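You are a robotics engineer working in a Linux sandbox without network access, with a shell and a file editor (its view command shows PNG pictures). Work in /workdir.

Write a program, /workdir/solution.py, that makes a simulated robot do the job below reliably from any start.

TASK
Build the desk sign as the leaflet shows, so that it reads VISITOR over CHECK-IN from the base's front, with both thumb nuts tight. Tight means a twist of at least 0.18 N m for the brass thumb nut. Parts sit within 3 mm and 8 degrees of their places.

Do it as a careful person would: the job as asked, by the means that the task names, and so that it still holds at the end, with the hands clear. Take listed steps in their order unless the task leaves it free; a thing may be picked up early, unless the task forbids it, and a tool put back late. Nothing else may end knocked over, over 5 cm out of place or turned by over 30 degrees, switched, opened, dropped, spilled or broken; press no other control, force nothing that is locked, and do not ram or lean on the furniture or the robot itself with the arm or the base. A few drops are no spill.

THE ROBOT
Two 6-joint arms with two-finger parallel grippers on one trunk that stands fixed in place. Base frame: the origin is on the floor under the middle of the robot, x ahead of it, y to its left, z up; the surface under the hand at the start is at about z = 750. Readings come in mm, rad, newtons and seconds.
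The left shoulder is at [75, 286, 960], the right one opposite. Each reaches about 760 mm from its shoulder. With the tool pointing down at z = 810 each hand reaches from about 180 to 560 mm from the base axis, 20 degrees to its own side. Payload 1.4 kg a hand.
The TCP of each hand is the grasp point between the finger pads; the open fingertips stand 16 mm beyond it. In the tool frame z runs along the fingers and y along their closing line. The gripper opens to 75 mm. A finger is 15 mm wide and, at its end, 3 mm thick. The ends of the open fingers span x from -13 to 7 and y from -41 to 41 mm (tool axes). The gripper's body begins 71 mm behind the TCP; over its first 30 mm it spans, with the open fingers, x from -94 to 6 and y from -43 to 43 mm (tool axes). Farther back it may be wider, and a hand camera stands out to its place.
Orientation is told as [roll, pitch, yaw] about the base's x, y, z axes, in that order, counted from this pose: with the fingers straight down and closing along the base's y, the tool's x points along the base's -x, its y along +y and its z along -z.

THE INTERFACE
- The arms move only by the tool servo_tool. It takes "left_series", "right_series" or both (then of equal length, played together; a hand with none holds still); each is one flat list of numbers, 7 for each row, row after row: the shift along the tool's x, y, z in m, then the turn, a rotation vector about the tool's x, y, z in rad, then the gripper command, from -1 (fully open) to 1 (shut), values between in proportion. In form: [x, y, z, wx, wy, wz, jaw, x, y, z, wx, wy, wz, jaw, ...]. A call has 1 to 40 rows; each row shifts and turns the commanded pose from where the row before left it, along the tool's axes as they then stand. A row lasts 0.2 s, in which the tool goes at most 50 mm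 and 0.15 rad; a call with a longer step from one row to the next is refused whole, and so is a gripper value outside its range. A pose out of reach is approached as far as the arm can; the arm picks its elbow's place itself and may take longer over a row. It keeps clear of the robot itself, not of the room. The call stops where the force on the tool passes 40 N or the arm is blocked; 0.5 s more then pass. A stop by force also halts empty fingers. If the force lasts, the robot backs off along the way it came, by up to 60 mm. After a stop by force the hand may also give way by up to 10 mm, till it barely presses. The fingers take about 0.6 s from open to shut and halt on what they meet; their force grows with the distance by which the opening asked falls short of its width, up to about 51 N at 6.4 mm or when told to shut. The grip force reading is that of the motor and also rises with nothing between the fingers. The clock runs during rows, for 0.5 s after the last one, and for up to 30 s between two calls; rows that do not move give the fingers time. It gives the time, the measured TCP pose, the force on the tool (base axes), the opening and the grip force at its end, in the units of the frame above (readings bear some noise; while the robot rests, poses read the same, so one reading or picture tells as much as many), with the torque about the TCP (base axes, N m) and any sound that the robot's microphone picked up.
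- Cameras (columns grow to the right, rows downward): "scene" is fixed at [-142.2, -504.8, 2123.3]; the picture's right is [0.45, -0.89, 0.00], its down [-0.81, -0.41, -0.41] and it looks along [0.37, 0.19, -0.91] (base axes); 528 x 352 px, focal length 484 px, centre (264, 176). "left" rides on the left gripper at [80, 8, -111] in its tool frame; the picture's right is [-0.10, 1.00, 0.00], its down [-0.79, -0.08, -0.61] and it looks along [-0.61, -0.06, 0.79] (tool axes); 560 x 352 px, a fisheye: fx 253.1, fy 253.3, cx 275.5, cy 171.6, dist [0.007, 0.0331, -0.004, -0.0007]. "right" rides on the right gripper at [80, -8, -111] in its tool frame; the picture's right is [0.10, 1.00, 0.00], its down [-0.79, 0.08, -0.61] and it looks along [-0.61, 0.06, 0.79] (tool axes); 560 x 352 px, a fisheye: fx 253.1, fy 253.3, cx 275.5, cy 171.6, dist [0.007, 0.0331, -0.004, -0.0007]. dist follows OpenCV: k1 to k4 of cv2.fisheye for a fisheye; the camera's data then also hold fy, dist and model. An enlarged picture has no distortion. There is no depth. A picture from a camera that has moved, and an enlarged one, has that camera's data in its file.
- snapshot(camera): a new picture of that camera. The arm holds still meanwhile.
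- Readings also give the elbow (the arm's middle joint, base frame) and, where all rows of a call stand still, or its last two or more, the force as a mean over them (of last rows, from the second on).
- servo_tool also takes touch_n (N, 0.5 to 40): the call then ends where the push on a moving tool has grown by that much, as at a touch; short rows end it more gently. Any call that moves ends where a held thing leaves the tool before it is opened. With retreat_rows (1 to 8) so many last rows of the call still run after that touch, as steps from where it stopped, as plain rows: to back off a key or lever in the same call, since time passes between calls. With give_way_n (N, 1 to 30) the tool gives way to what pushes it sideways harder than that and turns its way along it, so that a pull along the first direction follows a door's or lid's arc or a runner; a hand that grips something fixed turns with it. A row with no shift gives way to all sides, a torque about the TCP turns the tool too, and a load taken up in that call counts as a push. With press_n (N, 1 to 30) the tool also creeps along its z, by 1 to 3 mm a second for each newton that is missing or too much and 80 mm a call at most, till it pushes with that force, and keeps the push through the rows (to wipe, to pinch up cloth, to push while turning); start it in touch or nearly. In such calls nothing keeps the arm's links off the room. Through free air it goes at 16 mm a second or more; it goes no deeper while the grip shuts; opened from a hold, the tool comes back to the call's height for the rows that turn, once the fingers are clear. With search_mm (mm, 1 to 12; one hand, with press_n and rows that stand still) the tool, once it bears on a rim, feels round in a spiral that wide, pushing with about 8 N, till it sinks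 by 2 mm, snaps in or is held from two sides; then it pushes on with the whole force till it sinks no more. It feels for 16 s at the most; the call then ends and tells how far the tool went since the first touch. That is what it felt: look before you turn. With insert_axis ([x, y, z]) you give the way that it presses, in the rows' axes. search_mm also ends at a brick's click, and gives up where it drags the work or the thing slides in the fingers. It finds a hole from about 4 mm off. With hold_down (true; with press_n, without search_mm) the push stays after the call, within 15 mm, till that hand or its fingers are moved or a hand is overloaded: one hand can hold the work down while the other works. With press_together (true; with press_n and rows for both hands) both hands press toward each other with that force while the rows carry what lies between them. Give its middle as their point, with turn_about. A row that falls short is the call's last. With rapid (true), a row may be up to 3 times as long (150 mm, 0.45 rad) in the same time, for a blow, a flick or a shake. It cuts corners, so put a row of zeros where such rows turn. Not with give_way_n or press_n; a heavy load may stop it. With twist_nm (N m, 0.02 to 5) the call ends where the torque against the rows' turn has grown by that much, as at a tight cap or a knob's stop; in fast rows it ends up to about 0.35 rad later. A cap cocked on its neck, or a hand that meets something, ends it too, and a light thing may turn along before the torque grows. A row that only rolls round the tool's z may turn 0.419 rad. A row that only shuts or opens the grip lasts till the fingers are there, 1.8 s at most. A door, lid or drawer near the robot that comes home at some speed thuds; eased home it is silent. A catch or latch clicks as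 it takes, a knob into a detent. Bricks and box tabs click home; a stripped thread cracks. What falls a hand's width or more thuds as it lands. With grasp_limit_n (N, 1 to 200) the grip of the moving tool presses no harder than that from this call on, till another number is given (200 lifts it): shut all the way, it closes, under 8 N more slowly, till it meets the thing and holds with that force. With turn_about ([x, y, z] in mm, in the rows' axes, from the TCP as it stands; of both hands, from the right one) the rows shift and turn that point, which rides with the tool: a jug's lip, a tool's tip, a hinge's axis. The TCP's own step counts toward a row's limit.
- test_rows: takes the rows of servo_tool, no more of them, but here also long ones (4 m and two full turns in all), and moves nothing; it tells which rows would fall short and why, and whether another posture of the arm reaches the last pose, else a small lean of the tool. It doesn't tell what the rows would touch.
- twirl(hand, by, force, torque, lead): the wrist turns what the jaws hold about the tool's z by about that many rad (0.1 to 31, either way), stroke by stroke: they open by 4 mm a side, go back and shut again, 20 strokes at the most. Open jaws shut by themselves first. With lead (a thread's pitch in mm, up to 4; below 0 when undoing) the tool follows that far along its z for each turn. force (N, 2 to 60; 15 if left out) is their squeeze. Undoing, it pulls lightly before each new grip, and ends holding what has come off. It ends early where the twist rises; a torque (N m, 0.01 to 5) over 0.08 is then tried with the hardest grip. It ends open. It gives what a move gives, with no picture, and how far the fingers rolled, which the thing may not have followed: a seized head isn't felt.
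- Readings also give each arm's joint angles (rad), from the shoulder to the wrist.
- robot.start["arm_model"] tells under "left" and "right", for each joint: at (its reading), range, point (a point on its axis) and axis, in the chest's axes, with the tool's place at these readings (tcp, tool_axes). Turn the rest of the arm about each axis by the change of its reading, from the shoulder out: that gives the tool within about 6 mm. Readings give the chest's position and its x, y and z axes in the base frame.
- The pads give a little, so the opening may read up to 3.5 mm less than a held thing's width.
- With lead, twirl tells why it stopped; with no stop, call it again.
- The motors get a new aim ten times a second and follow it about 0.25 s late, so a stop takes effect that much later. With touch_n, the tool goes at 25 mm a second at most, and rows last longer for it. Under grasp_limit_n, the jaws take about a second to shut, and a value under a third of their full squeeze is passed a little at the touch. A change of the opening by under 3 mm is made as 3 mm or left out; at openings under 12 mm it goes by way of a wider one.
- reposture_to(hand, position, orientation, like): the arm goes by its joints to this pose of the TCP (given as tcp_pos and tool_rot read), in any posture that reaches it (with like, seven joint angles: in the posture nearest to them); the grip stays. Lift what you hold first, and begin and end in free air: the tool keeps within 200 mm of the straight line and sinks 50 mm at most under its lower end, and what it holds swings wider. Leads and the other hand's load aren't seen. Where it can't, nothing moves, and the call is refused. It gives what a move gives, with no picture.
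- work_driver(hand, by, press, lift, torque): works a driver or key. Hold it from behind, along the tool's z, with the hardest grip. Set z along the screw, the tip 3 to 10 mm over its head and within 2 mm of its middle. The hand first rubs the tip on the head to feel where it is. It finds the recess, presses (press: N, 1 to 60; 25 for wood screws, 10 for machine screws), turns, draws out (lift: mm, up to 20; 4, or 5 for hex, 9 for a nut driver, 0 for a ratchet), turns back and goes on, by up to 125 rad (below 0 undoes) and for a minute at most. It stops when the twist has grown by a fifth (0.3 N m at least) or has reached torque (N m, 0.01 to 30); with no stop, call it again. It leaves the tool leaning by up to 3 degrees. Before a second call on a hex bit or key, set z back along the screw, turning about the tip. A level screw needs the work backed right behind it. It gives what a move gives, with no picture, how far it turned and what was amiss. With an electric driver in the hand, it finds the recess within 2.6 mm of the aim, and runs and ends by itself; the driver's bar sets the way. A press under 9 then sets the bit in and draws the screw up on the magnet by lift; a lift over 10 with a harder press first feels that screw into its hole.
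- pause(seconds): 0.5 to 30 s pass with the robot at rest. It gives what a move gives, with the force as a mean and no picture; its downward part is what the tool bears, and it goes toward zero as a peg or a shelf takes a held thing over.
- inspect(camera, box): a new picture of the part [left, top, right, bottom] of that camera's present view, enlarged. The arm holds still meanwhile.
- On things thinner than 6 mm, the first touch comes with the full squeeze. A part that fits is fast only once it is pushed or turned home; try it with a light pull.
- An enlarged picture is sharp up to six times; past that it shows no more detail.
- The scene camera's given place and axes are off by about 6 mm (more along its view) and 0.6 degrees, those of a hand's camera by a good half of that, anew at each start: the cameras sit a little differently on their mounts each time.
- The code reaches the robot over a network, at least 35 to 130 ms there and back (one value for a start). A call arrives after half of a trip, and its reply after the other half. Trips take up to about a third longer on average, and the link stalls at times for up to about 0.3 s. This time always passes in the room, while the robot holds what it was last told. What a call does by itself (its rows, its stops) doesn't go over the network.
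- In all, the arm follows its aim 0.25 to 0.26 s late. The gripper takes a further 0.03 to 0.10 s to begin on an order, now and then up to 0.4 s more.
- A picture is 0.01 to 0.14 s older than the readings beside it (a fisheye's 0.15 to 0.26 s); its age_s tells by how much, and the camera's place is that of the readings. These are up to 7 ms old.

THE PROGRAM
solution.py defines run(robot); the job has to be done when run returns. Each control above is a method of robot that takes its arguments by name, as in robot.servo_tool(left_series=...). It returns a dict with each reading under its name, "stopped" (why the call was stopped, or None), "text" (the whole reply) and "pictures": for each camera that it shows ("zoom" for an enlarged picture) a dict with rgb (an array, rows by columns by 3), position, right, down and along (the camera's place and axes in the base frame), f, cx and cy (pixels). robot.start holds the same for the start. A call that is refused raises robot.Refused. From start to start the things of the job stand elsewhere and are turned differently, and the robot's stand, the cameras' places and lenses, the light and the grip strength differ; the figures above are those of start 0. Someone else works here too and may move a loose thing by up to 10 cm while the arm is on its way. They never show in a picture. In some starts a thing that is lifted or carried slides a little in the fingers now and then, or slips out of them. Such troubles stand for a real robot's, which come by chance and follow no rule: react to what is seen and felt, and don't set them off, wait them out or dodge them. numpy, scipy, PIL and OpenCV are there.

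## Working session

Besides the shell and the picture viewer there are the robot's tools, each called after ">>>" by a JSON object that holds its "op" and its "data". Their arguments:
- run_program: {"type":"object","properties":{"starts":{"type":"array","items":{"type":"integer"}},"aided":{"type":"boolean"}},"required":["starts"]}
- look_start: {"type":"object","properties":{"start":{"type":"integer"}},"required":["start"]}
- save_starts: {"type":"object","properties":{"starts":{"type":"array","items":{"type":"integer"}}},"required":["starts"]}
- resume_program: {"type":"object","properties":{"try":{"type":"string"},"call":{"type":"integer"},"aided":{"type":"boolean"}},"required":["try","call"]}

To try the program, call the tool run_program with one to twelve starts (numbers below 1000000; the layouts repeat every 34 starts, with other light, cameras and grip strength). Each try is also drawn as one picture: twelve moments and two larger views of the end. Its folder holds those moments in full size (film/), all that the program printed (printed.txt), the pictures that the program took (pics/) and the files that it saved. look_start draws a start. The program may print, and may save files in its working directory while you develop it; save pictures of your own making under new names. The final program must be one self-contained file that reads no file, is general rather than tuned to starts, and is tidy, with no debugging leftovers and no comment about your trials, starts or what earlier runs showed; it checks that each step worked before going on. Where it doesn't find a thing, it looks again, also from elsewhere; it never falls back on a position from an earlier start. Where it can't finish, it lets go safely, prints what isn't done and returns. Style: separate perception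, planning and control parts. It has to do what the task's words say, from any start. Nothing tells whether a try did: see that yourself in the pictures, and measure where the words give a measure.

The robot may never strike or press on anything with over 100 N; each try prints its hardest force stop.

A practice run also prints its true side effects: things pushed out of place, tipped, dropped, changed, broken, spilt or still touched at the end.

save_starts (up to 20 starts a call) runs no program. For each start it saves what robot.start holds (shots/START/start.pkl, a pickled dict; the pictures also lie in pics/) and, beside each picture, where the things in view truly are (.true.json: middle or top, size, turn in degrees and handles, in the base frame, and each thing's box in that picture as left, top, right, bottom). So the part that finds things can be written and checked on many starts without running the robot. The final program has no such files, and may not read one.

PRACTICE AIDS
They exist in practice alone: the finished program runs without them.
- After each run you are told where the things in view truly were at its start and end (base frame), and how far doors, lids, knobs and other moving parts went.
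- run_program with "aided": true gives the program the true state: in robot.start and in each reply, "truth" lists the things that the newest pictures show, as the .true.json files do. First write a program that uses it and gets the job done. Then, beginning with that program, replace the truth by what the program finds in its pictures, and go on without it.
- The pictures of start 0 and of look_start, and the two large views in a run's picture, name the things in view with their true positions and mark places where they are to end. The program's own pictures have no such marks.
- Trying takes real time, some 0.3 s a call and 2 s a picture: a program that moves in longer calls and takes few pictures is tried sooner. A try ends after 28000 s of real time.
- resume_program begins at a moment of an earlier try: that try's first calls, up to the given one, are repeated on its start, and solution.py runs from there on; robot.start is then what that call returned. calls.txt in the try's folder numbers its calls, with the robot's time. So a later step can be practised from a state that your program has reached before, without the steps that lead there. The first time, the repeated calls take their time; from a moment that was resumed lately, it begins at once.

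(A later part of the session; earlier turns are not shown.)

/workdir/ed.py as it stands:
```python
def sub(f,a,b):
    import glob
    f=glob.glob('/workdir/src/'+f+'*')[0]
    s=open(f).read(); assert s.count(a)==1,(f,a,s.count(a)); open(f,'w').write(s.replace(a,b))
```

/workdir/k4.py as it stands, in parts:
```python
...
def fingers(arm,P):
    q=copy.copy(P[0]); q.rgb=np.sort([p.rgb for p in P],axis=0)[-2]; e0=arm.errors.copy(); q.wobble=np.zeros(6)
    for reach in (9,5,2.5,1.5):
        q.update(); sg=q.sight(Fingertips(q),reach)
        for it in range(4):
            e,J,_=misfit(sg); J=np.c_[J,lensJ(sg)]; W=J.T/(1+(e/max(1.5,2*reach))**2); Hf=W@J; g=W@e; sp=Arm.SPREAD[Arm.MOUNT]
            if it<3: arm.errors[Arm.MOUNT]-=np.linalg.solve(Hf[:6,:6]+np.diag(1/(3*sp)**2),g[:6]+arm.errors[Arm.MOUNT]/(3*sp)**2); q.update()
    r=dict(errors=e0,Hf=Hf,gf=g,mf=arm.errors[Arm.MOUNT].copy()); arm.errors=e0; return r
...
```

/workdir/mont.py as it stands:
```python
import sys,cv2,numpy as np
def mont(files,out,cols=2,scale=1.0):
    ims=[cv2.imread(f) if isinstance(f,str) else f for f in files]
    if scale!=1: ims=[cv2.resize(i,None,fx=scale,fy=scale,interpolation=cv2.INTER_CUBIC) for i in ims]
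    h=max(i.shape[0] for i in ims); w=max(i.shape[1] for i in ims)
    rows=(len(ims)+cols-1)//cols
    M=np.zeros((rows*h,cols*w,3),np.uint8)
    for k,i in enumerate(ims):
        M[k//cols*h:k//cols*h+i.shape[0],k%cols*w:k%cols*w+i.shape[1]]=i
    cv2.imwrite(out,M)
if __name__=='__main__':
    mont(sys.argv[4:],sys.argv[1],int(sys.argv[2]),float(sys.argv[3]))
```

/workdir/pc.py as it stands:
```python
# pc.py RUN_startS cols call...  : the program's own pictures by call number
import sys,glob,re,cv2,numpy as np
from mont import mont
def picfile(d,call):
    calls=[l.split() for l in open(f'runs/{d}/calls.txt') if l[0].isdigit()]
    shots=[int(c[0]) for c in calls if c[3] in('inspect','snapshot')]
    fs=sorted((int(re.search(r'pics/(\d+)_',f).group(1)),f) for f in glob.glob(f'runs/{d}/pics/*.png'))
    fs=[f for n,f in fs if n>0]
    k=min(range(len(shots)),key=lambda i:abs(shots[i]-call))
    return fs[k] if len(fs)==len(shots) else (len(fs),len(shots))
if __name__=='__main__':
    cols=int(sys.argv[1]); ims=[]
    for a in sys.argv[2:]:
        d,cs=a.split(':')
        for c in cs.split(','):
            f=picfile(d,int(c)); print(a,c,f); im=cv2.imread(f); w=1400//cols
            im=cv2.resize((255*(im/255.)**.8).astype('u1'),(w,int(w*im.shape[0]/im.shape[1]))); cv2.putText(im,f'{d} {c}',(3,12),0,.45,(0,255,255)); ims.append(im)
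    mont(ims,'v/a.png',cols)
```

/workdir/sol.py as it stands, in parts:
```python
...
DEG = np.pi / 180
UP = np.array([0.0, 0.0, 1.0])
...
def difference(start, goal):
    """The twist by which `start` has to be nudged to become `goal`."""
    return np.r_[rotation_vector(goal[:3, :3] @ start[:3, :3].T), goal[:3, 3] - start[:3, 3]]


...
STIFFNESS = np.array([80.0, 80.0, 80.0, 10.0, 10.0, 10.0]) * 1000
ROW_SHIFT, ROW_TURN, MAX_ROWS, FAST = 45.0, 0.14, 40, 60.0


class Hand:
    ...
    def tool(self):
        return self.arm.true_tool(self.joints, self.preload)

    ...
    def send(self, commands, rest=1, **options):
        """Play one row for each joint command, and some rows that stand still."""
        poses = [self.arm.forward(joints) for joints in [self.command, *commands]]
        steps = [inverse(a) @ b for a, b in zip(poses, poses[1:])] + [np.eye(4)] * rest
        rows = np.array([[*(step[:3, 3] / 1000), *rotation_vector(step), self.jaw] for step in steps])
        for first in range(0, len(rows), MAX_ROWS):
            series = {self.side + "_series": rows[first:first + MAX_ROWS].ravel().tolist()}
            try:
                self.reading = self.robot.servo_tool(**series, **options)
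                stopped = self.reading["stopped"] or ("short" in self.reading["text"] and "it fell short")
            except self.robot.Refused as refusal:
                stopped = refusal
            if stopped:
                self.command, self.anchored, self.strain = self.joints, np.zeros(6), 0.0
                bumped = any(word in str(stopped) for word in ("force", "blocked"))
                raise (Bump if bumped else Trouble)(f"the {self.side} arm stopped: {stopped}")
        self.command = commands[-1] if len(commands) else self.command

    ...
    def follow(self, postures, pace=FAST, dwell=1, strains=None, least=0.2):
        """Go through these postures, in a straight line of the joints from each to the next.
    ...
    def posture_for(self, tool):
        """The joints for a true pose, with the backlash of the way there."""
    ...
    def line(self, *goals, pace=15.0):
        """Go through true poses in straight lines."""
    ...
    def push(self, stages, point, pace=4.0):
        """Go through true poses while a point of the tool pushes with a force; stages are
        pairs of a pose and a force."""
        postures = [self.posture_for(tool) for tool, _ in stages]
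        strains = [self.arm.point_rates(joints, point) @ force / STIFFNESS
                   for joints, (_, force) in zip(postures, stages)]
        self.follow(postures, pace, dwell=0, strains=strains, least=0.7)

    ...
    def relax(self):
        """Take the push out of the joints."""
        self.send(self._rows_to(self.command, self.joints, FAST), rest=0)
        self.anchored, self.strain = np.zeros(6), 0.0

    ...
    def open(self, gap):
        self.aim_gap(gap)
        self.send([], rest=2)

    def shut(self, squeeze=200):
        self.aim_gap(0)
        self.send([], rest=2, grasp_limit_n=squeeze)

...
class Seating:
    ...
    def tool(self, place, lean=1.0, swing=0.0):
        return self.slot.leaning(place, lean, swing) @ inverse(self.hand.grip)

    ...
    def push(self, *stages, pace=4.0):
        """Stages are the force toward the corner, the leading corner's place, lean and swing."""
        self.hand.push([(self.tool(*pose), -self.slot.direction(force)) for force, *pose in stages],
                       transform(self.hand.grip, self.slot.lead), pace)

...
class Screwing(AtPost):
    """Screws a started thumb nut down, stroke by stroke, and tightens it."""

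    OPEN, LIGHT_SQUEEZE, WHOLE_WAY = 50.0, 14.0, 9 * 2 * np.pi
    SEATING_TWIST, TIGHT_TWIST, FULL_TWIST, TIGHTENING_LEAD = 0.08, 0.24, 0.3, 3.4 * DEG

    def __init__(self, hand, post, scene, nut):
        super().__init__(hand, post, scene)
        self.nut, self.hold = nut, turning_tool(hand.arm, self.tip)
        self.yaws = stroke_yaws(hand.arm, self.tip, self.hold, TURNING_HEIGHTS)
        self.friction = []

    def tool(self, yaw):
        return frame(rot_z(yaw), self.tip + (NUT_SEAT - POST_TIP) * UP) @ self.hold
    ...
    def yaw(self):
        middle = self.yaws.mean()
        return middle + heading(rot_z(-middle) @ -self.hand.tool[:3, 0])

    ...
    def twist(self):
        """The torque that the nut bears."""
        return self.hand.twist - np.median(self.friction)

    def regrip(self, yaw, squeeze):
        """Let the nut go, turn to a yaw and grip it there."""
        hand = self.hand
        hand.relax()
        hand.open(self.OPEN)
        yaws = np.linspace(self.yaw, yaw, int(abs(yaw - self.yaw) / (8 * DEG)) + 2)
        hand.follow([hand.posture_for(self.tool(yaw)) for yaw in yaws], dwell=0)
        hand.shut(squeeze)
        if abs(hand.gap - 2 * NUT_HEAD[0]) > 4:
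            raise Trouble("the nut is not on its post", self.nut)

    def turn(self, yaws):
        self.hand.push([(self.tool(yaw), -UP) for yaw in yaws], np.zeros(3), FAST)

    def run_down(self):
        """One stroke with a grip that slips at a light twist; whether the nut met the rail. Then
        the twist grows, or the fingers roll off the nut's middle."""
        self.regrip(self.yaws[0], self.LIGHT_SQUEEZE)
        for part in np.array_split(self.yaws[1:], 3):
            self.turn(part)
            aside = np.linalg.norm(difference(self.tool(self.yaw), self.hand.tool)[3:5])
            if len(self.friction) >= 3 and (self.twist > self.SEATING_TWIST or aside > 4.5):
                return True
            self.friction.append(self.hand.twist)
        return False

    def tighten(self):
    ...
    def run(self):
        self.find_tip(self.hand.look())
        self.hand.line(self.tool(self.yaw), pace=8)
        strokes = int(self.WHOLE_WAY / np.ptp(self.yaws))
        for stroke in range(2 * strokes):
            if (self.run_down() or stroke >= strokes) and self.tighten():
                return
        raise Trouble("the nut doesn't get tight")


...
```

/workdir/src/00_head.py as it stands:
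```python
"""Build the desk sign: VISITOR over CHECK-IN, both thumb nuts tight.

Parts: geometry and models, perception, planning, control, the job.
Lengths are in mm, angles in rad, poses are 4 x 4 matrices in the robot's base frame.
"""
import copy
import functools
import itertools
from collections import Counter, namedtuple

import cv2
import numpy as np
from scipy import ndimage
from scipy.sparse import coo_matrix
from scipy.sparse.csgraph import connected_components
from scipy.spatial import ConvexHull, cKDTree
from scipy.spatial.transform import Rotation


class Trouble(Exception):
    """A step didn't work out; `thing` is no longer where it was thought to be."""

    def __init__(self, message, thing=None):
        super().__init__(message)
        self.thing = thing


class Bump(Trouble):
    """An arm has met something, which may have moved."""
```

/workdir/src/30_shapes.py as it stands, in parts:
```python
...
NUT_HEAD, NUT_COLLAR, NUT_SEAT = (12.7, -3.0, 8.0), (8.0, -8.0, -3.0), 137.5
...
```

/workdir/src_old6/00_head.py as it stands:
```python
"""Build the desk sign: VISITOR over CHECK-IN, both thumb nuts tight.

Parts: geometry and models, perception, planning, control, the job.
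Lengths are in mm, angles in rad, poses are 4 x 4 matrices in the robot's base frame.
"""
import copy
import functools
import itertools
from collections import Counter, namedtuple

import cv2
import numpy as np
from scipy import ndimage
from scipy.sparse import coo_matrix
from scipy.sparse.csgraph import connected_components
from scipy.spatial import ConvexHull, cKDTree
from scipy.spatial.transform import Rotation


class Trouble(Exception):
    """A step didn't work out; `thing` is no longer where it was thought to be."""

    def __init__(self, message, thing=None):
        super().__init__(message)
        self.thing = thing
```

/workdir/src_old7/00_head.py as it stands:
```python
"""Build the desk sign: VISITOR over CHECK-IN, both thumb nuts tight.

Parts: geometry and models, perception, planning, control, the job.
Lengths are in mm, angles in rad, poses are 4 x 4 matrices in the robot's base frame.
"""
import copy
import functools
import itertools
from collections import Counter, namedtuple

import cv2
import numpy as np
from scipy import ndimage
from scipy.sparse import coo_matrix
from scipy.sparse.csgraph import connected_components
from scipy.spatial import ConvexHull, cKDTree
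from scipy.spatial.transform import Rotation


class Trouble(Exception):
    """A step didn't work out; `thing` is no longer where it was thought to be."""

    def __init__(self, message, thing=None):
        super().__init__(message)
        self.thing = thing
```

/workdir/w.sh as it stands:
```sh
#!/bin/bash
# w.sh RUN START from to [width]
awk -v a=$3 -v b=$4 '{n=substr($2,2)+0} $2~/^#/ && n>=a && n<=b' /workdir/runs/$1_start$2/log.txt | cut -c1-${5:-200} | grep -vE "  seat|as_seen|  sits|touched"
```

```bash
cd /workdir; cat nl.py; python nl.py 040 74 | head -150
```

```text
import re,sys
f=f'/workdir/runs/{sys.argv[1]}_start{sys.argv[2]}/log.txt'; a,b=map(int,sys.argv[3:5]) if len(sys.argv)>3 else (0,9999)
line='';on=False;last=999
for l in open(f):
    p=l.split()
    if len(p)<3 or not p[1].startswith('#'): continue
    n=int(p[1][1:])
    if not a<=n<=b: continue
    if 'STEP start_nut' in l or 'STEP tighten' in l: on=True
    if not on and len(sys.argv)<=3: continue
    m=re.search(r'turn (\S+) \(aim (\S+)\) M (\S+) gap (\S+) at \[(.*)\]',l)
    if m:
        y=float(m.group(1)); x=[float(v) for v in m.group(5).split()]
        if y>last+5 and line: print(line); line=''
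        small=abs(y-float(m.group(2)))<10 and abs(y-last)<10
        line+= f' {float(m.group(3))*100:.0f}' if small else f' | #{n} {y:.0f}° M{float(m.group(3))*100:.0f} g{m.group(4)} ({x[0]:.0f},{x[1]:.0f},{x[2]:.0f})'
        last=y
    elif re.search('STEP|TROUBLE|tight|thread|as_seen|rise',l):
        if line: print(line); line=''
        if 'tighten [' not in l and 'recover' not in l: print(' '.join(p[1:])[:100])
print(line)
#755 STEP start_nut (0.0, -152.0)
#774 as_seen fit 0.87 guide 1 [ 0.3 -0.5 1.6 -0.3]
#777 thread [ 0.3 -0.2 1.7] gap 24.6 M 0.04 1
#778 thread [0.4 0. 1.3] gap 24.6 M 0.06 1
#780 thread [ 1.5 -0.4 -2.8] gap 24.6 M 0.06 29
#786 as_seen fit 0.90 guide 1 [-0. -0.3 0.7 0.1]
#790 thread [-0.7 0.1 1.4] gap 24.6 M 0.01 1
#791 thread [-0.6 0.3 1. ] gap 24.6 M -0.02 1
#793 thread [ 2.5 -0.6 -4.1] gap 24.6 M 0.02 29
#796 STEP tighten_nut (0.0, -152.0)
#798 as_seen fit 0.86 guide 1 [ 0.1 0.3 2. -0. ]
 | #804 20° M6 g25.4 (2,-1,10) | #805 -51° M11 g25.4 (2,-3,10) | #806 -124° M7 g25.4 (0,-3,10)
 | #812 21° M10 g25.0 (2,-0,8) | #813 -51° M7 g25.0 (3,-4,8)
 | #818 42° M11 g24.2 (1,-0,9) 10 11 9 9 8 7 9 8 10 9 10 7
#830 tight False
 | #835 21° M10 g25.0 (1,-0,9) | #836 -52° M6 g25.0 (2,-2,8) | #837 -124° M9 g25.0 (0,-3,8)
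 | #843 21° M8 g25.4 (3,-0,9) | #844 -52° M11 g25.4 (3,-4,8)
 | #849 41° M10 g24.6 (0,-0,8) 10 11 13 5 11 10 11 11 12 11 9 13
#861 tight False
 | #866 21° M11 g25.0 (2,-0,9) | #867 -51° M6 g25.0 (2,-4,9) | #868 -124° M6 g25.0 (-0,-4,9)
 | #874 21° M10 g25.0 (2,-0,9) | #875 -51° M6 g25.0 (3,-4,9) | #876 -124° M11 g24.6 (-1,-4,9)
 | #882 21° M8 g25.4 (2,-0,8) | #883 -51° M12 g25.4 (3,-2,8) | #884 -124° M9 g25.4 (-0,-3,8)
 | #890 21° M9 g25.0 (2,0,9) | #891 -51° M7 g25.0 (2,-3,8) | #892 -124° M9 g25.0 (-0,-3,8)
 | #898 21° M12 g25.4 (2,-0,9) | #899 -51° M9 g25.4 (2,-3,9) | #900 -124° M12 g25.0 (-0,-3,9)
 | #906 21° M8 g25.0 (3,-0,8) | #907 -51° M11 g25.0 (3,-3,8) | #908 -124° M12 g25.0 (-1,-4,8)
 | #914 21° M16 g25.4 (3,0,9)
#915 TROUBLE the right arm stopped: stopped in row 18 (right hand): the held thing left the tool; th
#919 STEP tighten_nut (0.0, -152.0)
#921 as_seen fit 0.87 guide 1 [0.1 0.2 2.4 0.1]
#927 TROUBLE the right arm stopped: stopped in row 18 (right hand): the held thing left the tool; th
#931 STEP tighten_nut (0.0, -152.0)
#933 as_seen fit 0.85 guide 1 [ 0.1 0.3 2.2 -0.1]
#939 TROUBLE the right arm stopped: stopped in row 20 (right hand): the held thing left the tool; th
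#943 STEP tighten_nut (0.0, -152.0)
#945 as_seen fit 0.87 guide 1 [ 0.1 -0.1 2.4 0. ]
 17 | #952 -51° M13 g25.0 (0,-2,8) | #953 -123° M25 g25.0 (-1,-4,8)
#959 TROUBLE the right arm stopped: stopped in row 14 (right hand): the held thing left the tool; th
#963 STEP tighten_nut (0.0, -152.0)
#965 as_seen fit 0.86 guide 1 [-0.1 0.4 1.7 -0.1]
 | #971 21° M18 g25.4 (-1,-1,8) | #972 -51° M14 g25.0 (0,-1,8) | #973 -122° M23 g25.0 (0,-3,7)
#979 TROUBLE the right arm stopped: stopped in row 13 (right hand): the held thing left the tool; th
#983 STEP tighten_nut (0.0, -152.0)
#985 as_seen fit 0.82 guide 1 [-0.1 0.3 0.4 0. ]
 | #991 20° M19 g25.4 (-2,-1,8) | #992 -52° M13 g24.2 (6,-7,8)
#993 TROUBLE the right arm stopped: stopped in row 8 (right hand): the held thing left the tool; the
#997 STEP tighten_nut (0.0, -152.0)
#999 as_seen fit 0.81 guide 1 [-0.2 0.6 2.6 0.1]
 | #1005 20° M22 g25.4 (-0,-2,9) | #1006 -52° M11 g25.0 (0,-3,9) | #1007 -123° M21 g25.0 (-1,-4,9)
 | #1013 20° M17 g25.4 (-2,-3,9) | #1014 -52° M12 g25.0 (1,-4,9) | #1015 -125° M5 g13.3 (-8,-15,7)
#1016 TROUBLE the right arm stopped: stopped in row 1 (right hand): the held thing left the tool; th
```

```bash
cd /workdir; cat devlog.py; cat e8.py
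```

```text
# ---- dev logging (appended after devx)
import traceback, json, zlib
LOG = []
class Proxy:
    def __init__(s, robot, calls=0):
        s._r, s.calls, s.t, s.start, s.Refused = robot, calls, robot.start['t'], robot.start, robot.Refused
    def __getattr__(s, n):
        f = getattr(s._r, n)
        def g(**k):
            s.calls += 1
            r = f(**k); s.t = r.get('t', s.t) or s.t
            if r.get('stopped') or re.search('thud|click|crack|sound|hear', r['text']): log('  REPLY', r['text'][:300].replace('\n', ' | '))
            return r
        return g
PX = [None]
_lf = [None]
def log(*a):
    if _lf[0] is None: _lf[0] = open('log.txt', 'w', buffering=1)
    print(f'{PX[0].t:7.1f} #{PX[0].calls}', *a, file=_lf[0])
def nm(t): return f"{type(t).__name__}{getattr(t,'letter','') or ''}@{t.place.round().astype(int)}"
def pz(p): return f"{p[:3,3].round(1)} z{p[2,:3].round(2)} yaw{heading(p[:3,0] if abs(p[2,0])<.8 else p[:3,2])/DEG:.0f}"
def gs(g): return f"w{g.width:.0f} z{np.round(g.tool[:3,2],2)} tip{transform(g.tool,(0,0,16)).round()} c{g.cost:.1f}" + (' SKEW' if g.entry is not g.tool else '')
def wrap(owner, name, before=None, after=None):
    f = owner[name] if isinstance(owner, dict) else getattr(owner, name)
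    def g(*a, **k):
        c = before(*a, **k) if before else None
        r = f(*a, **k)
        if after: after(r, c, *a, **k)
        return r
    g.__name__ = name
    owner.__setitem__(name, g) if isinstance(owner, dict) else setattr(owner, name, g)
def dbg(p, things, tag):
    k = 2 if p.distortion is not None else 1
    im = cv2.resize((255 * (p.rgb[..., ::-1] / 255.)**.75).astype('u1'), None, fx=k, fy=k, interpolation=cv2.INTER_CUBIC)
    for t in things:
        e = t.outline(transform(inverse(t.pose), p.eye))
        for uv in p.project(transform(t.pose, e.points)):
            if np.abs(uv).max() < 2000: cv2.circle(im, tuple(int(round(v * 16)) for v in (uv + .5) * k - .5), 12, (0, 255, 0), -1, cv2.LINE_AA, 4)
    cv2.putText(im, f'#{PX[0].calls} {tag}', (5, 15), 0, .5, (0, 255, 255))
    cv2.imwrite(f'd{PX[0].calls:04d}_{tag.split()[0]}.jpg', im)
_ti = Trouble.__init__
def _tinit(s, m, thing=None):
    _ti(s, m, thing); log('TROUBLE', m, thing and nm(thing), '<', ' '.join(f.name for f in traceback.extract_stack()[-9:-1][::-1] if f.name != 'g'))
Trouble.__init__ = _tinit
FIT = [0]
wrap(globals(), 'refine', None, lambda r, c, *a, **k: FIT.__setitem__(0, r))
def _conf(self, thing, pictures):
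    before = thing.pose; keep('confirm', self, thing, *pictures)
    r = _conf0(self, thing, pictures)
    d = deg6(difference(before, thing.pose)); log(f'  confirm {nm(thing)} fit {FIT[0]:.2f}', d.round(1), 'OK' if r else 'NOT THERE', len(pictures))
    if pictures and (FIT[0] < .7 or np.abs(d).max() > 3 or not r): dbg(pictures[0], [thing], 'confirm')
    return r
_conf0 = Scene.confirm; Scene.confirm = _conf
def keep(tag, *things):
    for p in things:
        if isinstance(p, Picture): p.masks = {}
    import io; b = io.BytesIO(); _P(b).dump(things); open(f'k{PX[0].calls:04d}_{tag}.pkl', 'wb').write(b.getvalue())
def _fih(thing, grip, picture, others):
    keep('hand', thing, grip, picture, others)
    try:
        r = _fih0(thing, grip, picture, others); fit = agreement([picture.sight(thing, 1, others)]); d = deg6(difference(grip, r))
        log(f'  in hand fit {fit:.2f} (tool axes)', d.round(1))
        if fit < .7 or np.abs(d).max() > 3: dbg(picture, [thing], 'hand')
        return r
    except Trouble:
        dbg(picture, [thing], 'hand'); raise
_fih0 = find_in_hand; find_in_hand = _fih
NREF = [0]
wrap(globals(), 'refine', lambda *a, **k: NREF.__setitem__(0, NREF[0] + 1))
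def _seen(r, c, self, thing, host, picture, **w): log(f'  as_seen fit {FIT[0]:.2f} guide {NREF[0]-c}', deg6(difference(thing.pose, r)).round(1)[2:])
wrap(Scene, 'expected', lambda *a, **k: NREF[0], _seen)
def _rise(r, c, self, thing, point, host, picture):
    keep('rise', self, thing, point, host, picture)
    log(f'  rise {nm(thing)} {r:.1f} fit {FIT[0]:.2f}')
    if abs(r) > 1.5 or FIT[0] < .6 or not isinstance(thing, Tile): dbg(picture, [thing, host], 'rise')
wrap(Scene, 'rise', None, _rise)
def _sits(r, c, self, thing, host, picture):
    log(f'  sits {nm(thing)} {r} {OFF[0]}')
    if not r: keep('sits', self, thing, host, picture); dbg(picture, [thing, host], 'sits')
OFF = [0]
wrap(globals(), 'letter_offset', None, lambda r, *a: OFF.__setitem__(0, r))
wrap(Scene, 'sits', None, _sits)
wrap(Scene, 'find_sign', lambda s, p: (keep('sign', s, *p), s.base.pose)[1], lambda r, c, s, p: log(' SIGN', deg6(difference(c, s.base.pose)).round(1)))
wrap(Worker, 'lay_down', lambda s, h: log(' LAY DOWN'))
wrap(globals(), 'read_face', None, lambda r, c, tile, picture, others: log('  read', nm(tile), r))
wrap(Worker, 'study', lambda s, t: t.pose, lambda r, c, s, t: log('  study', nm(t), pz(c), '->', pz(t.pose), f'fit {FIT[0]:.2f}'))
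wrap(Worker, 'pick', lambda s, h, t, g: log(' pick', h.side, nm(t), pz(t.pose), gs(g)), lambda r, c, s, h, t, g: log(f'  held gap {h.gap}'))
wrap(Worker, 'set_down', None, lambda r, c, s, h, p, st=None: log(' set down', nm(p.thing), pz(p.thing.pose)))
wrap(Worker, 'search', lambda s, k, p=None: log(' search', k.__name__, p), lambda r, c, s, *a: log(' now', [nm(t) for t in s.scene.loose]))
wrap(Scene, 'update', lambda s, p: keep('update', s, *p))
wrap(globals(), 'fit_at', lambda k, p, s, o, plain=False, wobble=None: keep('study', k, s, o, *p) if len(p) < 4 and p and p[0].distortion is None else None, lambda r, *a, **k: FIT.__setitem__(0, r[0]))
wrap(Hand, 'trim', None, lambda r, c, h, g, *a: log(f'   trim {r:.1f}', a) if r > max(1.5, a[0] if a else 0) else None)
wrap(Worker, 'survey', lambda s: log(' survey'))
wrap(Worker, 'get_bearings', None, lambda r, c, s: log('scene', '\n   '.join(f'{type(t).__name__} {pz(t.pose)}' for t in s.scene.things())))
wrap(Seating, 'push', None, lambda r, c, s, *a, **k: log('  seat', a[-1][2], 'W' * (len(a[-1]) > 3), s.felt().round(1)))
wrap(Seating, 'touch_down', None, lambda r, c, s: log('  touched', s.felt().round(1), 'side', s.slot.side))
wrap(Mounting, 'push', None, lambda r, c, s, *a, **k: log('  mount', s.felt().ravel().round(1), 'gap', s.hand.gap))
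wrap(Threading, 'push', None, lambda r, c, s, *a: log('  thread', s.felt().round(1), 'gap', s.hand.gap, 'M', s.hand.twist, len(a[1])))
wrap(Screwing, 'turn', None, lambda r, c, s, y: log(f'  turn {s.yaw/DEG:.1f} (aim {y[-1]/DEG:.1f}) M {s.hand.twist} gap {s.hand.gap} at', (s.hand.tool[:3, 3] - s.tip).round(1)))
wrap(Screwing, 'tighten', lambda s: log(' tighten', np.round(s.friction, 2)), lambda r, c, s: log(' tight', r))
def save(job, path):
    robots = [h.__dict__.pop('robot') for h in job.hands.values()]
    readings = [h.reading for h in job.hands.values()]
    for h in job.hands.values(): h.reading = {k: v for k, v in h.reading.items() if k != 'pictures'}; h.lens.masks = {}
    steps = job.__dict__.pop('steps')
    rgbs = [h.lens.rgb for h in job.hands.values()]
    for h in job.hands.values(): h.lens.rgb = np.zeros_like(h.lens.rgb)
    import io; b = io.BytesIO(); _P(b).dump(job); open(path, 'wb').write(zlib.compress(b.getvalue(), 1))
    job.steps = steps
    for h, r, d, rgb in zip(job.hands.values(), robots, readings, rgbs): h.robot, h.reading, h.lens.rgb = r, d, rgb
def restore(path, robot):
    import io; job = _U(io.BytesIO(zlib.decompress(open(path, 'rb').read()))).load()
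    for h in job.hands.values(): h.robot = robot
    keep = dict(job.__dict__); wi = Worker.__init__; Worker.__init__ = lambda s, r: None
    Job.__init__(job, robot); Worker.__init__ = wi; job.__dict__.update(keep); job.__dict__.setdefault('stuck_with', None); job.__dict__.setdefault('tried', Tried([], []))
    return job
def _step(name):
    def before(s, *a):
        log('STEP', name, *a); save(s, f'job{PX[0].calls:04d}.pkl')
    wrap(Job, name, before)
    f = getattr(Job, name)
    def g(*a):
        try: return f(*a)
        except Trouble: raise
        except Exception: log('ERROR', traceback.format_exc()); print(traceback.format_exc()[-400:]); raise
    setattr(Job, name, g)
for _name in ('put_tile', 'check_row', 'put_rail', 'start_nut', 'tighten_nut', 'recover'): _step(_name)
def begin(robot, resume=None):
    PX[0] = Proxy(robot, int(re.search(r'job(\d+)', resume).group(1)) if resume else 0)
    return restore(resume, PX[0]) if resume else Job(PX[0])
LIMIT, RESUME, MAXTR = 4500, None, 8
class Enough(BaseException): pass
def run(robot):
    res = RESUME.get(start_number()) if RESUME else None
    job = begin(robot, res); t0 = PX[0].t; n = [0]
    if not res:
        shots = []; wrap(Hand, 'look', None, lambda r, c, h: shots.append(r) if job.scene is None else None)
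        def keep0(r, c, s):
            for p in shots: p.masks = {}
            dump(dict(scene=job.scene, arms={k: h.arm for k, h in job.hands.items()}, survey=shots), 'survey0.pkl')
        wrap(Worker, 'read_letters', lambda s, t: (keep0(0, 0, s), shots.clear()) if shots else None)
    def check(s, *a):
        if PX[0].t - t0 > LIMIT: raise Enough()
    for name in ('put_tile', 'put_rail', 'start_nut', 'tighten_nut'): wrap(Job, name, check)
    def count(s):
        n[0] += 1
        if n[0] > MAXTR: raise Enough()
    wrap(Job, 'recover', count)
    try:
        trouble = job.work(); job.leave()
        print('trouble:', trouble)
    except Enough:
        pass
    except Exception:
        log(traceback.format_exc()); print(traceback.format_exc()[-500:])
    due = job.steps_due()
    print(f't {PX[0].t:.0f} recoveries {n[0]} due {len(due)}', due[0][0] if due else '')
```

```bash
cd /workdir; cp -r src src_old8; cat > /tmp/p1.py <<'EOF'
from ed import sub
sub('00', '''    """An arm has met something, which may have moved."""

''', '''    """An arm has met something, which may have moved."""


class Slip(Trouble):
    """The fingers have lost what they gripped."""
''')
sub('80', '''ROW_SHIFT, ROW_TURN, MAX_ROWS, FAST = 45.0, 0.14, 40, 60.0
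''', '''ROW_SHIFT, ROW_TURN, MAX_ROWS, FAST = 45.0, 0.14, 40, 60.0
STOPS = {"left the tool": Slip, "force": Bump, "blocked": Bump}
''')
sub('80', '''                bumped = any(word in str(stopped) for word in ("force", "blocked"))
                raise (Bump if bumped else Trouble)(f"the {self.side} arm stopped: {stopped}")
''', '''                kind = next((kind for words, kind in STOPS.items() if words in str(stopped)), Trouble)
                raise kind(f"the {self.side} arm stopped: {stopped}")
''')
sub('85', "OPEN, LIGHT_SQUEEZE, WHOLE_WAY = 50.0, 14.0, 9 * 2 * np.pi", "OPEN, LIGHT_SQUEEZE, WHOLE_WAY = 50.0, 22.0, 9 * 2 * np.pi")
sub('85', '''        self.friction = []

''', '''        self.friction = 0.0

''')
sub('85', "return self.hand.twist - np.median(self.friction)", "return self.hand.twist - self.friction")
sub('85', '''    def regrip(self, yaw, squeeze):
        """Let the nut go, turn to a yaw and grip it there."""
        hand = self.hand
        hand.relax()
        hand.open(self.OPEN)
        yaws = np.linspace(self.yaw, yaw, int(abs(yaw - self.yaw) / (8 * DEG)) + 2)
        hand.follow([hand.posture_for(self.tool(yaw)) for yaw in yaws], dwell=0)
        hand.shut(squeeze)
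        if abs(hand.gap - 2 * NUT_HEAD[0]) > 4:
            raise Trouble("the nut is not on its post", self.nut)

    def turn(self, yaws):
        self.hand.push([(self.tool(yaw), -UP) for yaw in yaws], np.zeros(3), FAST)

    def run_down(self):
        """One stroke with a grip that slips at a light twist; whether the nut met the rail. Then
        the twist grows, or the fingers roll off the nut's middle."""
        self.regrip(self.yaws[0], self.LIGHT_SQUEEZE)
        for part in np.array_split(self.yaws[1:], 3):
            self.turn(part)
            aside = np.linalg.norm(difference(self.tool(self.yaw), self.hand.tool)[3:5])
            if len(self.friction) >= 3 and (self.twist > self.SEATING_TWIST or aside > 4.5):
                return True
            self.friction.append(self.hand.twist)
        return False
''', '''    def go_back(self, yaw):
        """Let the nut go and turn the open fingers to a yaw."""
        self.hand.open(self.OPEN)
        self.hand.relax()
        yaws = np.linspace(self.yaw, yaw, int(abs(yaw - self.yaw) / (8 * DEG)) + 2)
        self.hand.follow([self.hand.posture_for(self.tool(yaw)) for yaw in yaws], dwell=0)

    def regrip(self, yaw, squeeze):
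        self.go_back(yaw)
        self.hand.shut(squeeze)
        if abs(self.hand.gap - 2 * NUT_HEAD[0]) > 4:
            raise Trouble("the nut is not on its post", self.nut)

    def turn(self, yaws):
        self.hand.push([(self.tool(yaw), -UP) for yaw in yaws], np.zeros(3), FAST)

    def feel_friction(self):
        """The twist that is read in a stroke with open fingers."""
        self.go_back(self.yaws[0])
        twists = []
        for part in np.array_split(self.yaws[1:], 7):
            self.turn(part)
            twists.append(self.hand.twist)
        return np.mean(twists)

    def run_down(self):
        """One stroke with a grip that slips at a light twist; whether the nut met the rail. Then
        the twist grows, or the fingers roll off the nut's middle."""
        self.regrip(self.yaws[0], self.LIGHT_SQUEEZE)
        for part in np.array_split(self.yaws[1:], 4):
            try:
                self.turn(part)
            except Slip:
                return True
            aside = np.linalg.norm(difference(self.tool(self.yaw), self.hand.tool)[3:5])
            if self.twist > self.SEATING_TWIST or aside > 7 or self.hand.gap < 2 * NUT_HEAD[0] - 2:
                return True
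        return False
''')
sub('85', '''        self.hand.line(self.tool(self.yaw), pace=8)
        strokes''', '''        self.hand.line(self.tool(self.yaw), pace=8)
        self.friction = self.feel_friction()
        strokes''')
EOF
python /tmp/p1.py; grep -n "NUT_HEAD\b.*=" src/30_shapes.py; grep -n "^NUT\|^POST\|^RAIL" src/*.py; tail -8 src/00_head.py | cat -A | tail -5
```

```text
15:NUT_HEAD, NUT_COLLAR, NUT_SEAT = (12.7, -3.0, 8.0), (8.0, -8.0, -3.0), 137.5
src/30_shapes.py:13:POST_STEPS = ((8.5, 63.5), (6.0, 119.5), (3.0, 143.5))
src/30_shapes.py:14:POST_TIP = POST_STEPS[-1][1]
src/30_shapes.py:15:NUT_HEAD, NUT_COLLAR, NUT_SEAT = (12.7, -3.0, 8.0), (8.0, -8.0, -3.0), 137.5
src/75_grasps.py:77:NUT_SHIFTS = ((-4.5, 0), (4.5, 0), (0, -2.5), (-3.5, -2.5), (3.5, -2.5))
src/75_grasps.py:327:NUT_HOVER, STARTING_HEIGHTS, TURNING_HEIGHTS = 18.0, (-3, 11), (-6, 0)
    """An arm has met something, which may have moved."""$
$
$
class Slip(Trouble):$
    """The fingers have lost what they gripped."""$
```

```bash
cd /workdir; ./w.sh 040 70 660 720 200 | head -70; ls runs/040_start70 | tail -30
```

```text
 1344.2 #664 STEP put_rail False
 1344.2 #664  pick right Rail@[ 454 -267  764] [ 453.5 -267.2  763.8] z[ 0. -0.  1.] yaw1 w28 z[ 0.  0. -1.] tip[   0. -115.   -6.] c0.0
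 1352.6 #666   confirm Rail@[ 454 -264  763] fit 0.92 [ 0.  -0.   0.1 -0.   2.8 -0.3] OK 1
 1363.1 #673   in hand fit 0.92 (tool axes) [ 0.1 -0.2 -0.2  1.7  0.3  0.2]
 1363.1 #673   held gap 27.2
 1366.2 #674   REPLY t: 1366.2 | left_tcp_pos: [198.0, 517.7, 993.3] | left_tool_rot: [-0.009, -0.015, 0.955] | left_wrist_force: [-0.3, 0.7, 0.9] | left_moment: [0.02, 0.0, -0.01] | left_finger_gap: 
 1366.2 #674 TROUBLE the right arm stopped: stopped in row 7 (right hand): the held thing left the tool; the commanded pose is now the measured one None < send follow _go travel reach put_rail
 1366.2 #674 STEP recover
 1372.2 #678  search Rail [ 387.42 -255.11  928.  ]
 1372.2 #678  survey
k0596_hand.pkl
k0598_hand.pkl
k0602_hand.pkl
k0612_confirm.pkl
k0617_hand.pkl
k0619_hand.pkl
k0623_hand.pkl
k0633_confirm.pkl
k0641_hand.pkl
k0643_hand.pkl
k0648_hand.pkl
k0666_confirm.pkl
k0673_hand.pkl
k0724_update.pkl
k0730_study.pkl
k0732_confirm.pkl
k0739_hand.pkl
k0741_hand.pkl
k0796_update.pkl
k0845_update.pkl
k0894_update.pkl
k0943_update.pkl
k0992_update.pkl
k1041_update.pkl
k1090_update.pkl
log.txt
pics
printed.txt
solution.py
survey0.pkl
```

```bash
cd /workdir; ./w.sh 040 70 720 850 260 | head -50; python pc.py 2 040_start70:684,688,692,700 2>&1 | tail -2
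```

```text
 1448.2 #724  now ['Nut@[ 339 -591  770]', 'Nut@[338 -32 771]', 'Rail@[ 418 -277  750]']
 1448.2 #724 STEP put_rail False
 1476.3 #730   study Nut@[339 -30 770] [338.2 -32.4 770.6] z[-0.  0.  1.] yaw5 -> [339.3 -29.8 770.4] z[-0.  0.  1.] yaw5 fit 0.83
 1476.3 #730  pick right Nut@[339 -30 770] [339.3 -29.8 770.4] z[0. 0. 1.] yaw140 w25 z[ 0.  0. -1.] tip[ 0.  0. -4.] c0.0
 1483.0 #732   confirm Nut@[341 -30 771] fit 0.77 [ 0.   0.  -0.   1.6 -0.2  0.4] OK 1
 1490.5 #736    trim 1.5 (1.2,)
 1493.5 #739   in hand fit 0.78 (tool axes) [ 0.  -0.4  0.  -2.   0.  -1.5]
 1493.5 #739   held gap 24.8
 1498.9 #741   in hand fit 0.70 (tool axes) [ 0.  -0.1  0.  -2.6  0.3 -0.5]
 1508.9 #747  set down Nut@[ 244 -116  758] [ 244. -116.  758.] z[0. 0. 1.] yaw60
 1508.9 #747 TROUBLE there is no way to take the top rail Rail@[ 418 -277  750] < advance fetch put_rail work run <module>
 1508.9 #747 STEP recover
 1514.6 #750  search Rail [ 418.43 -276.68  749.64]
 1514.6 #750  survey
 1592.9 #796  now ['Nut@[ 339 -591  770]', 'Nut@[ 244 -116  758]', 'Rail@[ 418 -277  750]']
 1592.9 #796 STEP put_rail False
 1592.9 #796 TROUBLE there is no way to take the top rail Rail@[ 418 -277  750] < advance fetch put_rail work run <module>
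 1592.9 #796 STEP recover
 1613.2 #799  search Rail [ 418.47 -276.68  749.97]
 1613.2 #799  survey
 1689.7 #845  now ['Nut@[ 339 -591  770]', 'Nut@[ 244 -116  758]', 'Rail@[ 418 -277  750]']
 1689.7 #845 STEP put_rail False
 1689.7 #845 TROUBLE there is no way to take the top rail Rail@[ 418 -277  750] < advance fetch put_rail work run <module>
 1689.7 #845 STEP recover
 1710.1 #848  search Rail [ 418.38 -277.    749.76]
 1710.1 #848  survey
040_start70:684,688,692,700 692 runs/040_start70/pics/745_left.png
040_start70:684,688,692,700 700 runs/040_start70/pics/754_right.png
```

View /workdir/runs/040_start70/film.png

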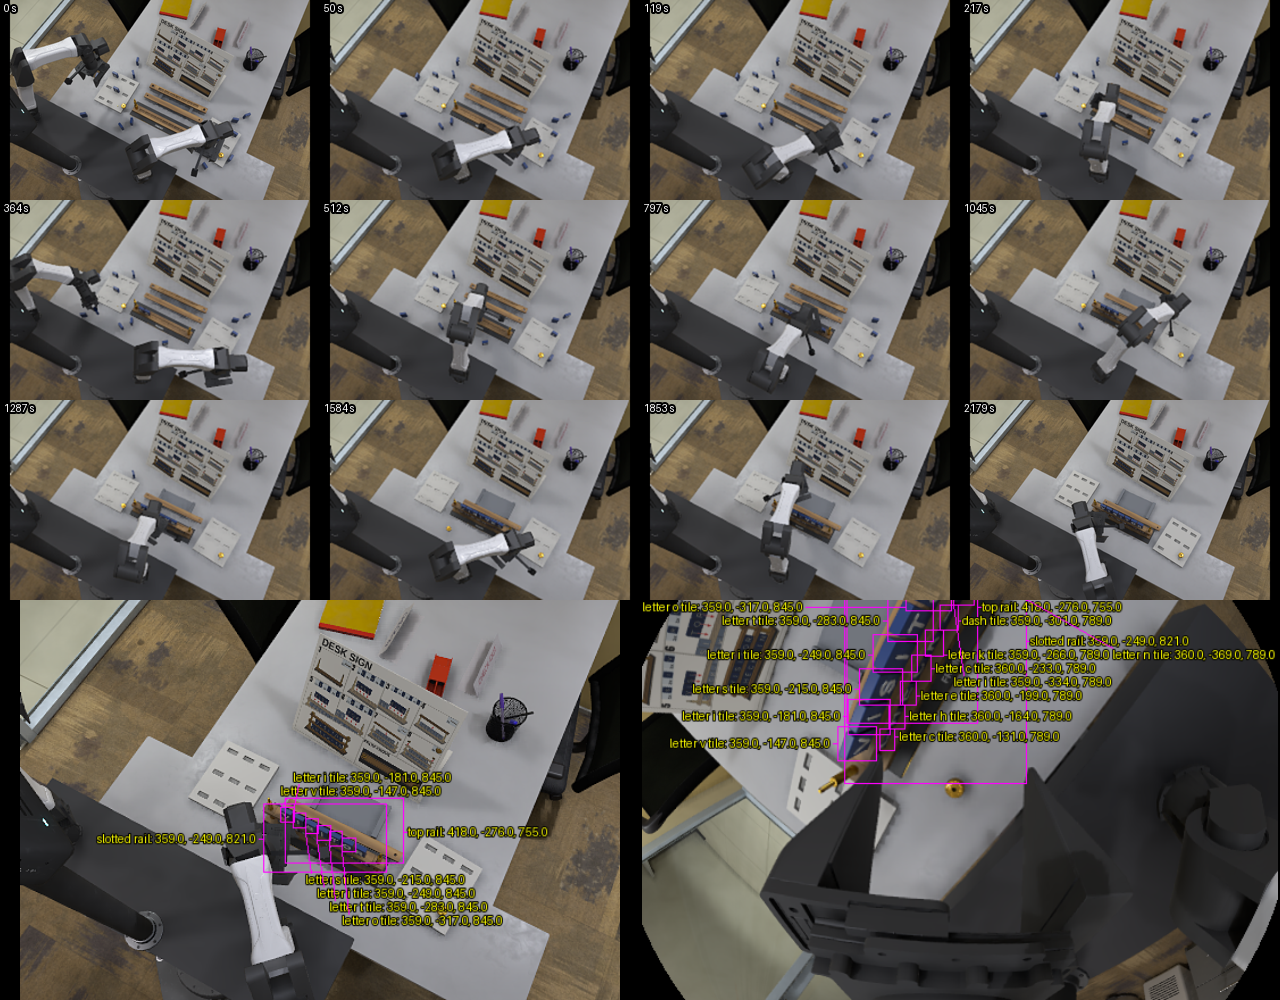

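```bash
cd /workdir; grep -l "left the tool" runs/*/log.txt | while read f; do grep "TROUBLE.*left the tool" $f | grep -v "run_down\|regrip\|tighten" | sed "s#^#$(basename $(dirname $f)) #" | awk '{printf "%s %s ", $1,$3; for(i=NF-7;i<=NF;i++) printf "%s ", $i; print ""}'; done | tail -40; echo; grep -c "" runs/040_*/log.txt | head -3; for d in runs/03[4-9]_* runs/040_*; do echo -n "$(basename $d):$(grep -c ' pick ' $d/log.txt 2>/dev/null) "; done
```

```text
032_start3 #502 < send follow line withdraw release free_hand recover 
032_start31 #558 < send follow _go park travel survey search 
034_start46 #759 None < send follow _go travel reach put_rail 
040_start70 #674 None < send follow _go travel reach put_rail 
040_start81 #915 one None < send relax release free_hand recover 

runs/040_start68/log.txt:557
runs/040_start70/log.txt:487
runs/040_start73/log.txt:584
034_start35:35 034_start37:21 034_start38:74 034_start43:44 034_start44:28 034_start46:31 034_start49:32 034_start50:28 034_start51:29 034_start53:31 034_start54:34 034_start55:26 035_start43:2 036_start43:2 037_start35:30 037_start49:31 038_start35:1 039_start51:3 040_start68:26 040_start70:26 040_start73:31 040_start74:28 040_start75:37 040_start76:29 040_start79:29 040_start81:28 040_start82:32 040_start86:29 040_start90:31 040_start91:30 
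```

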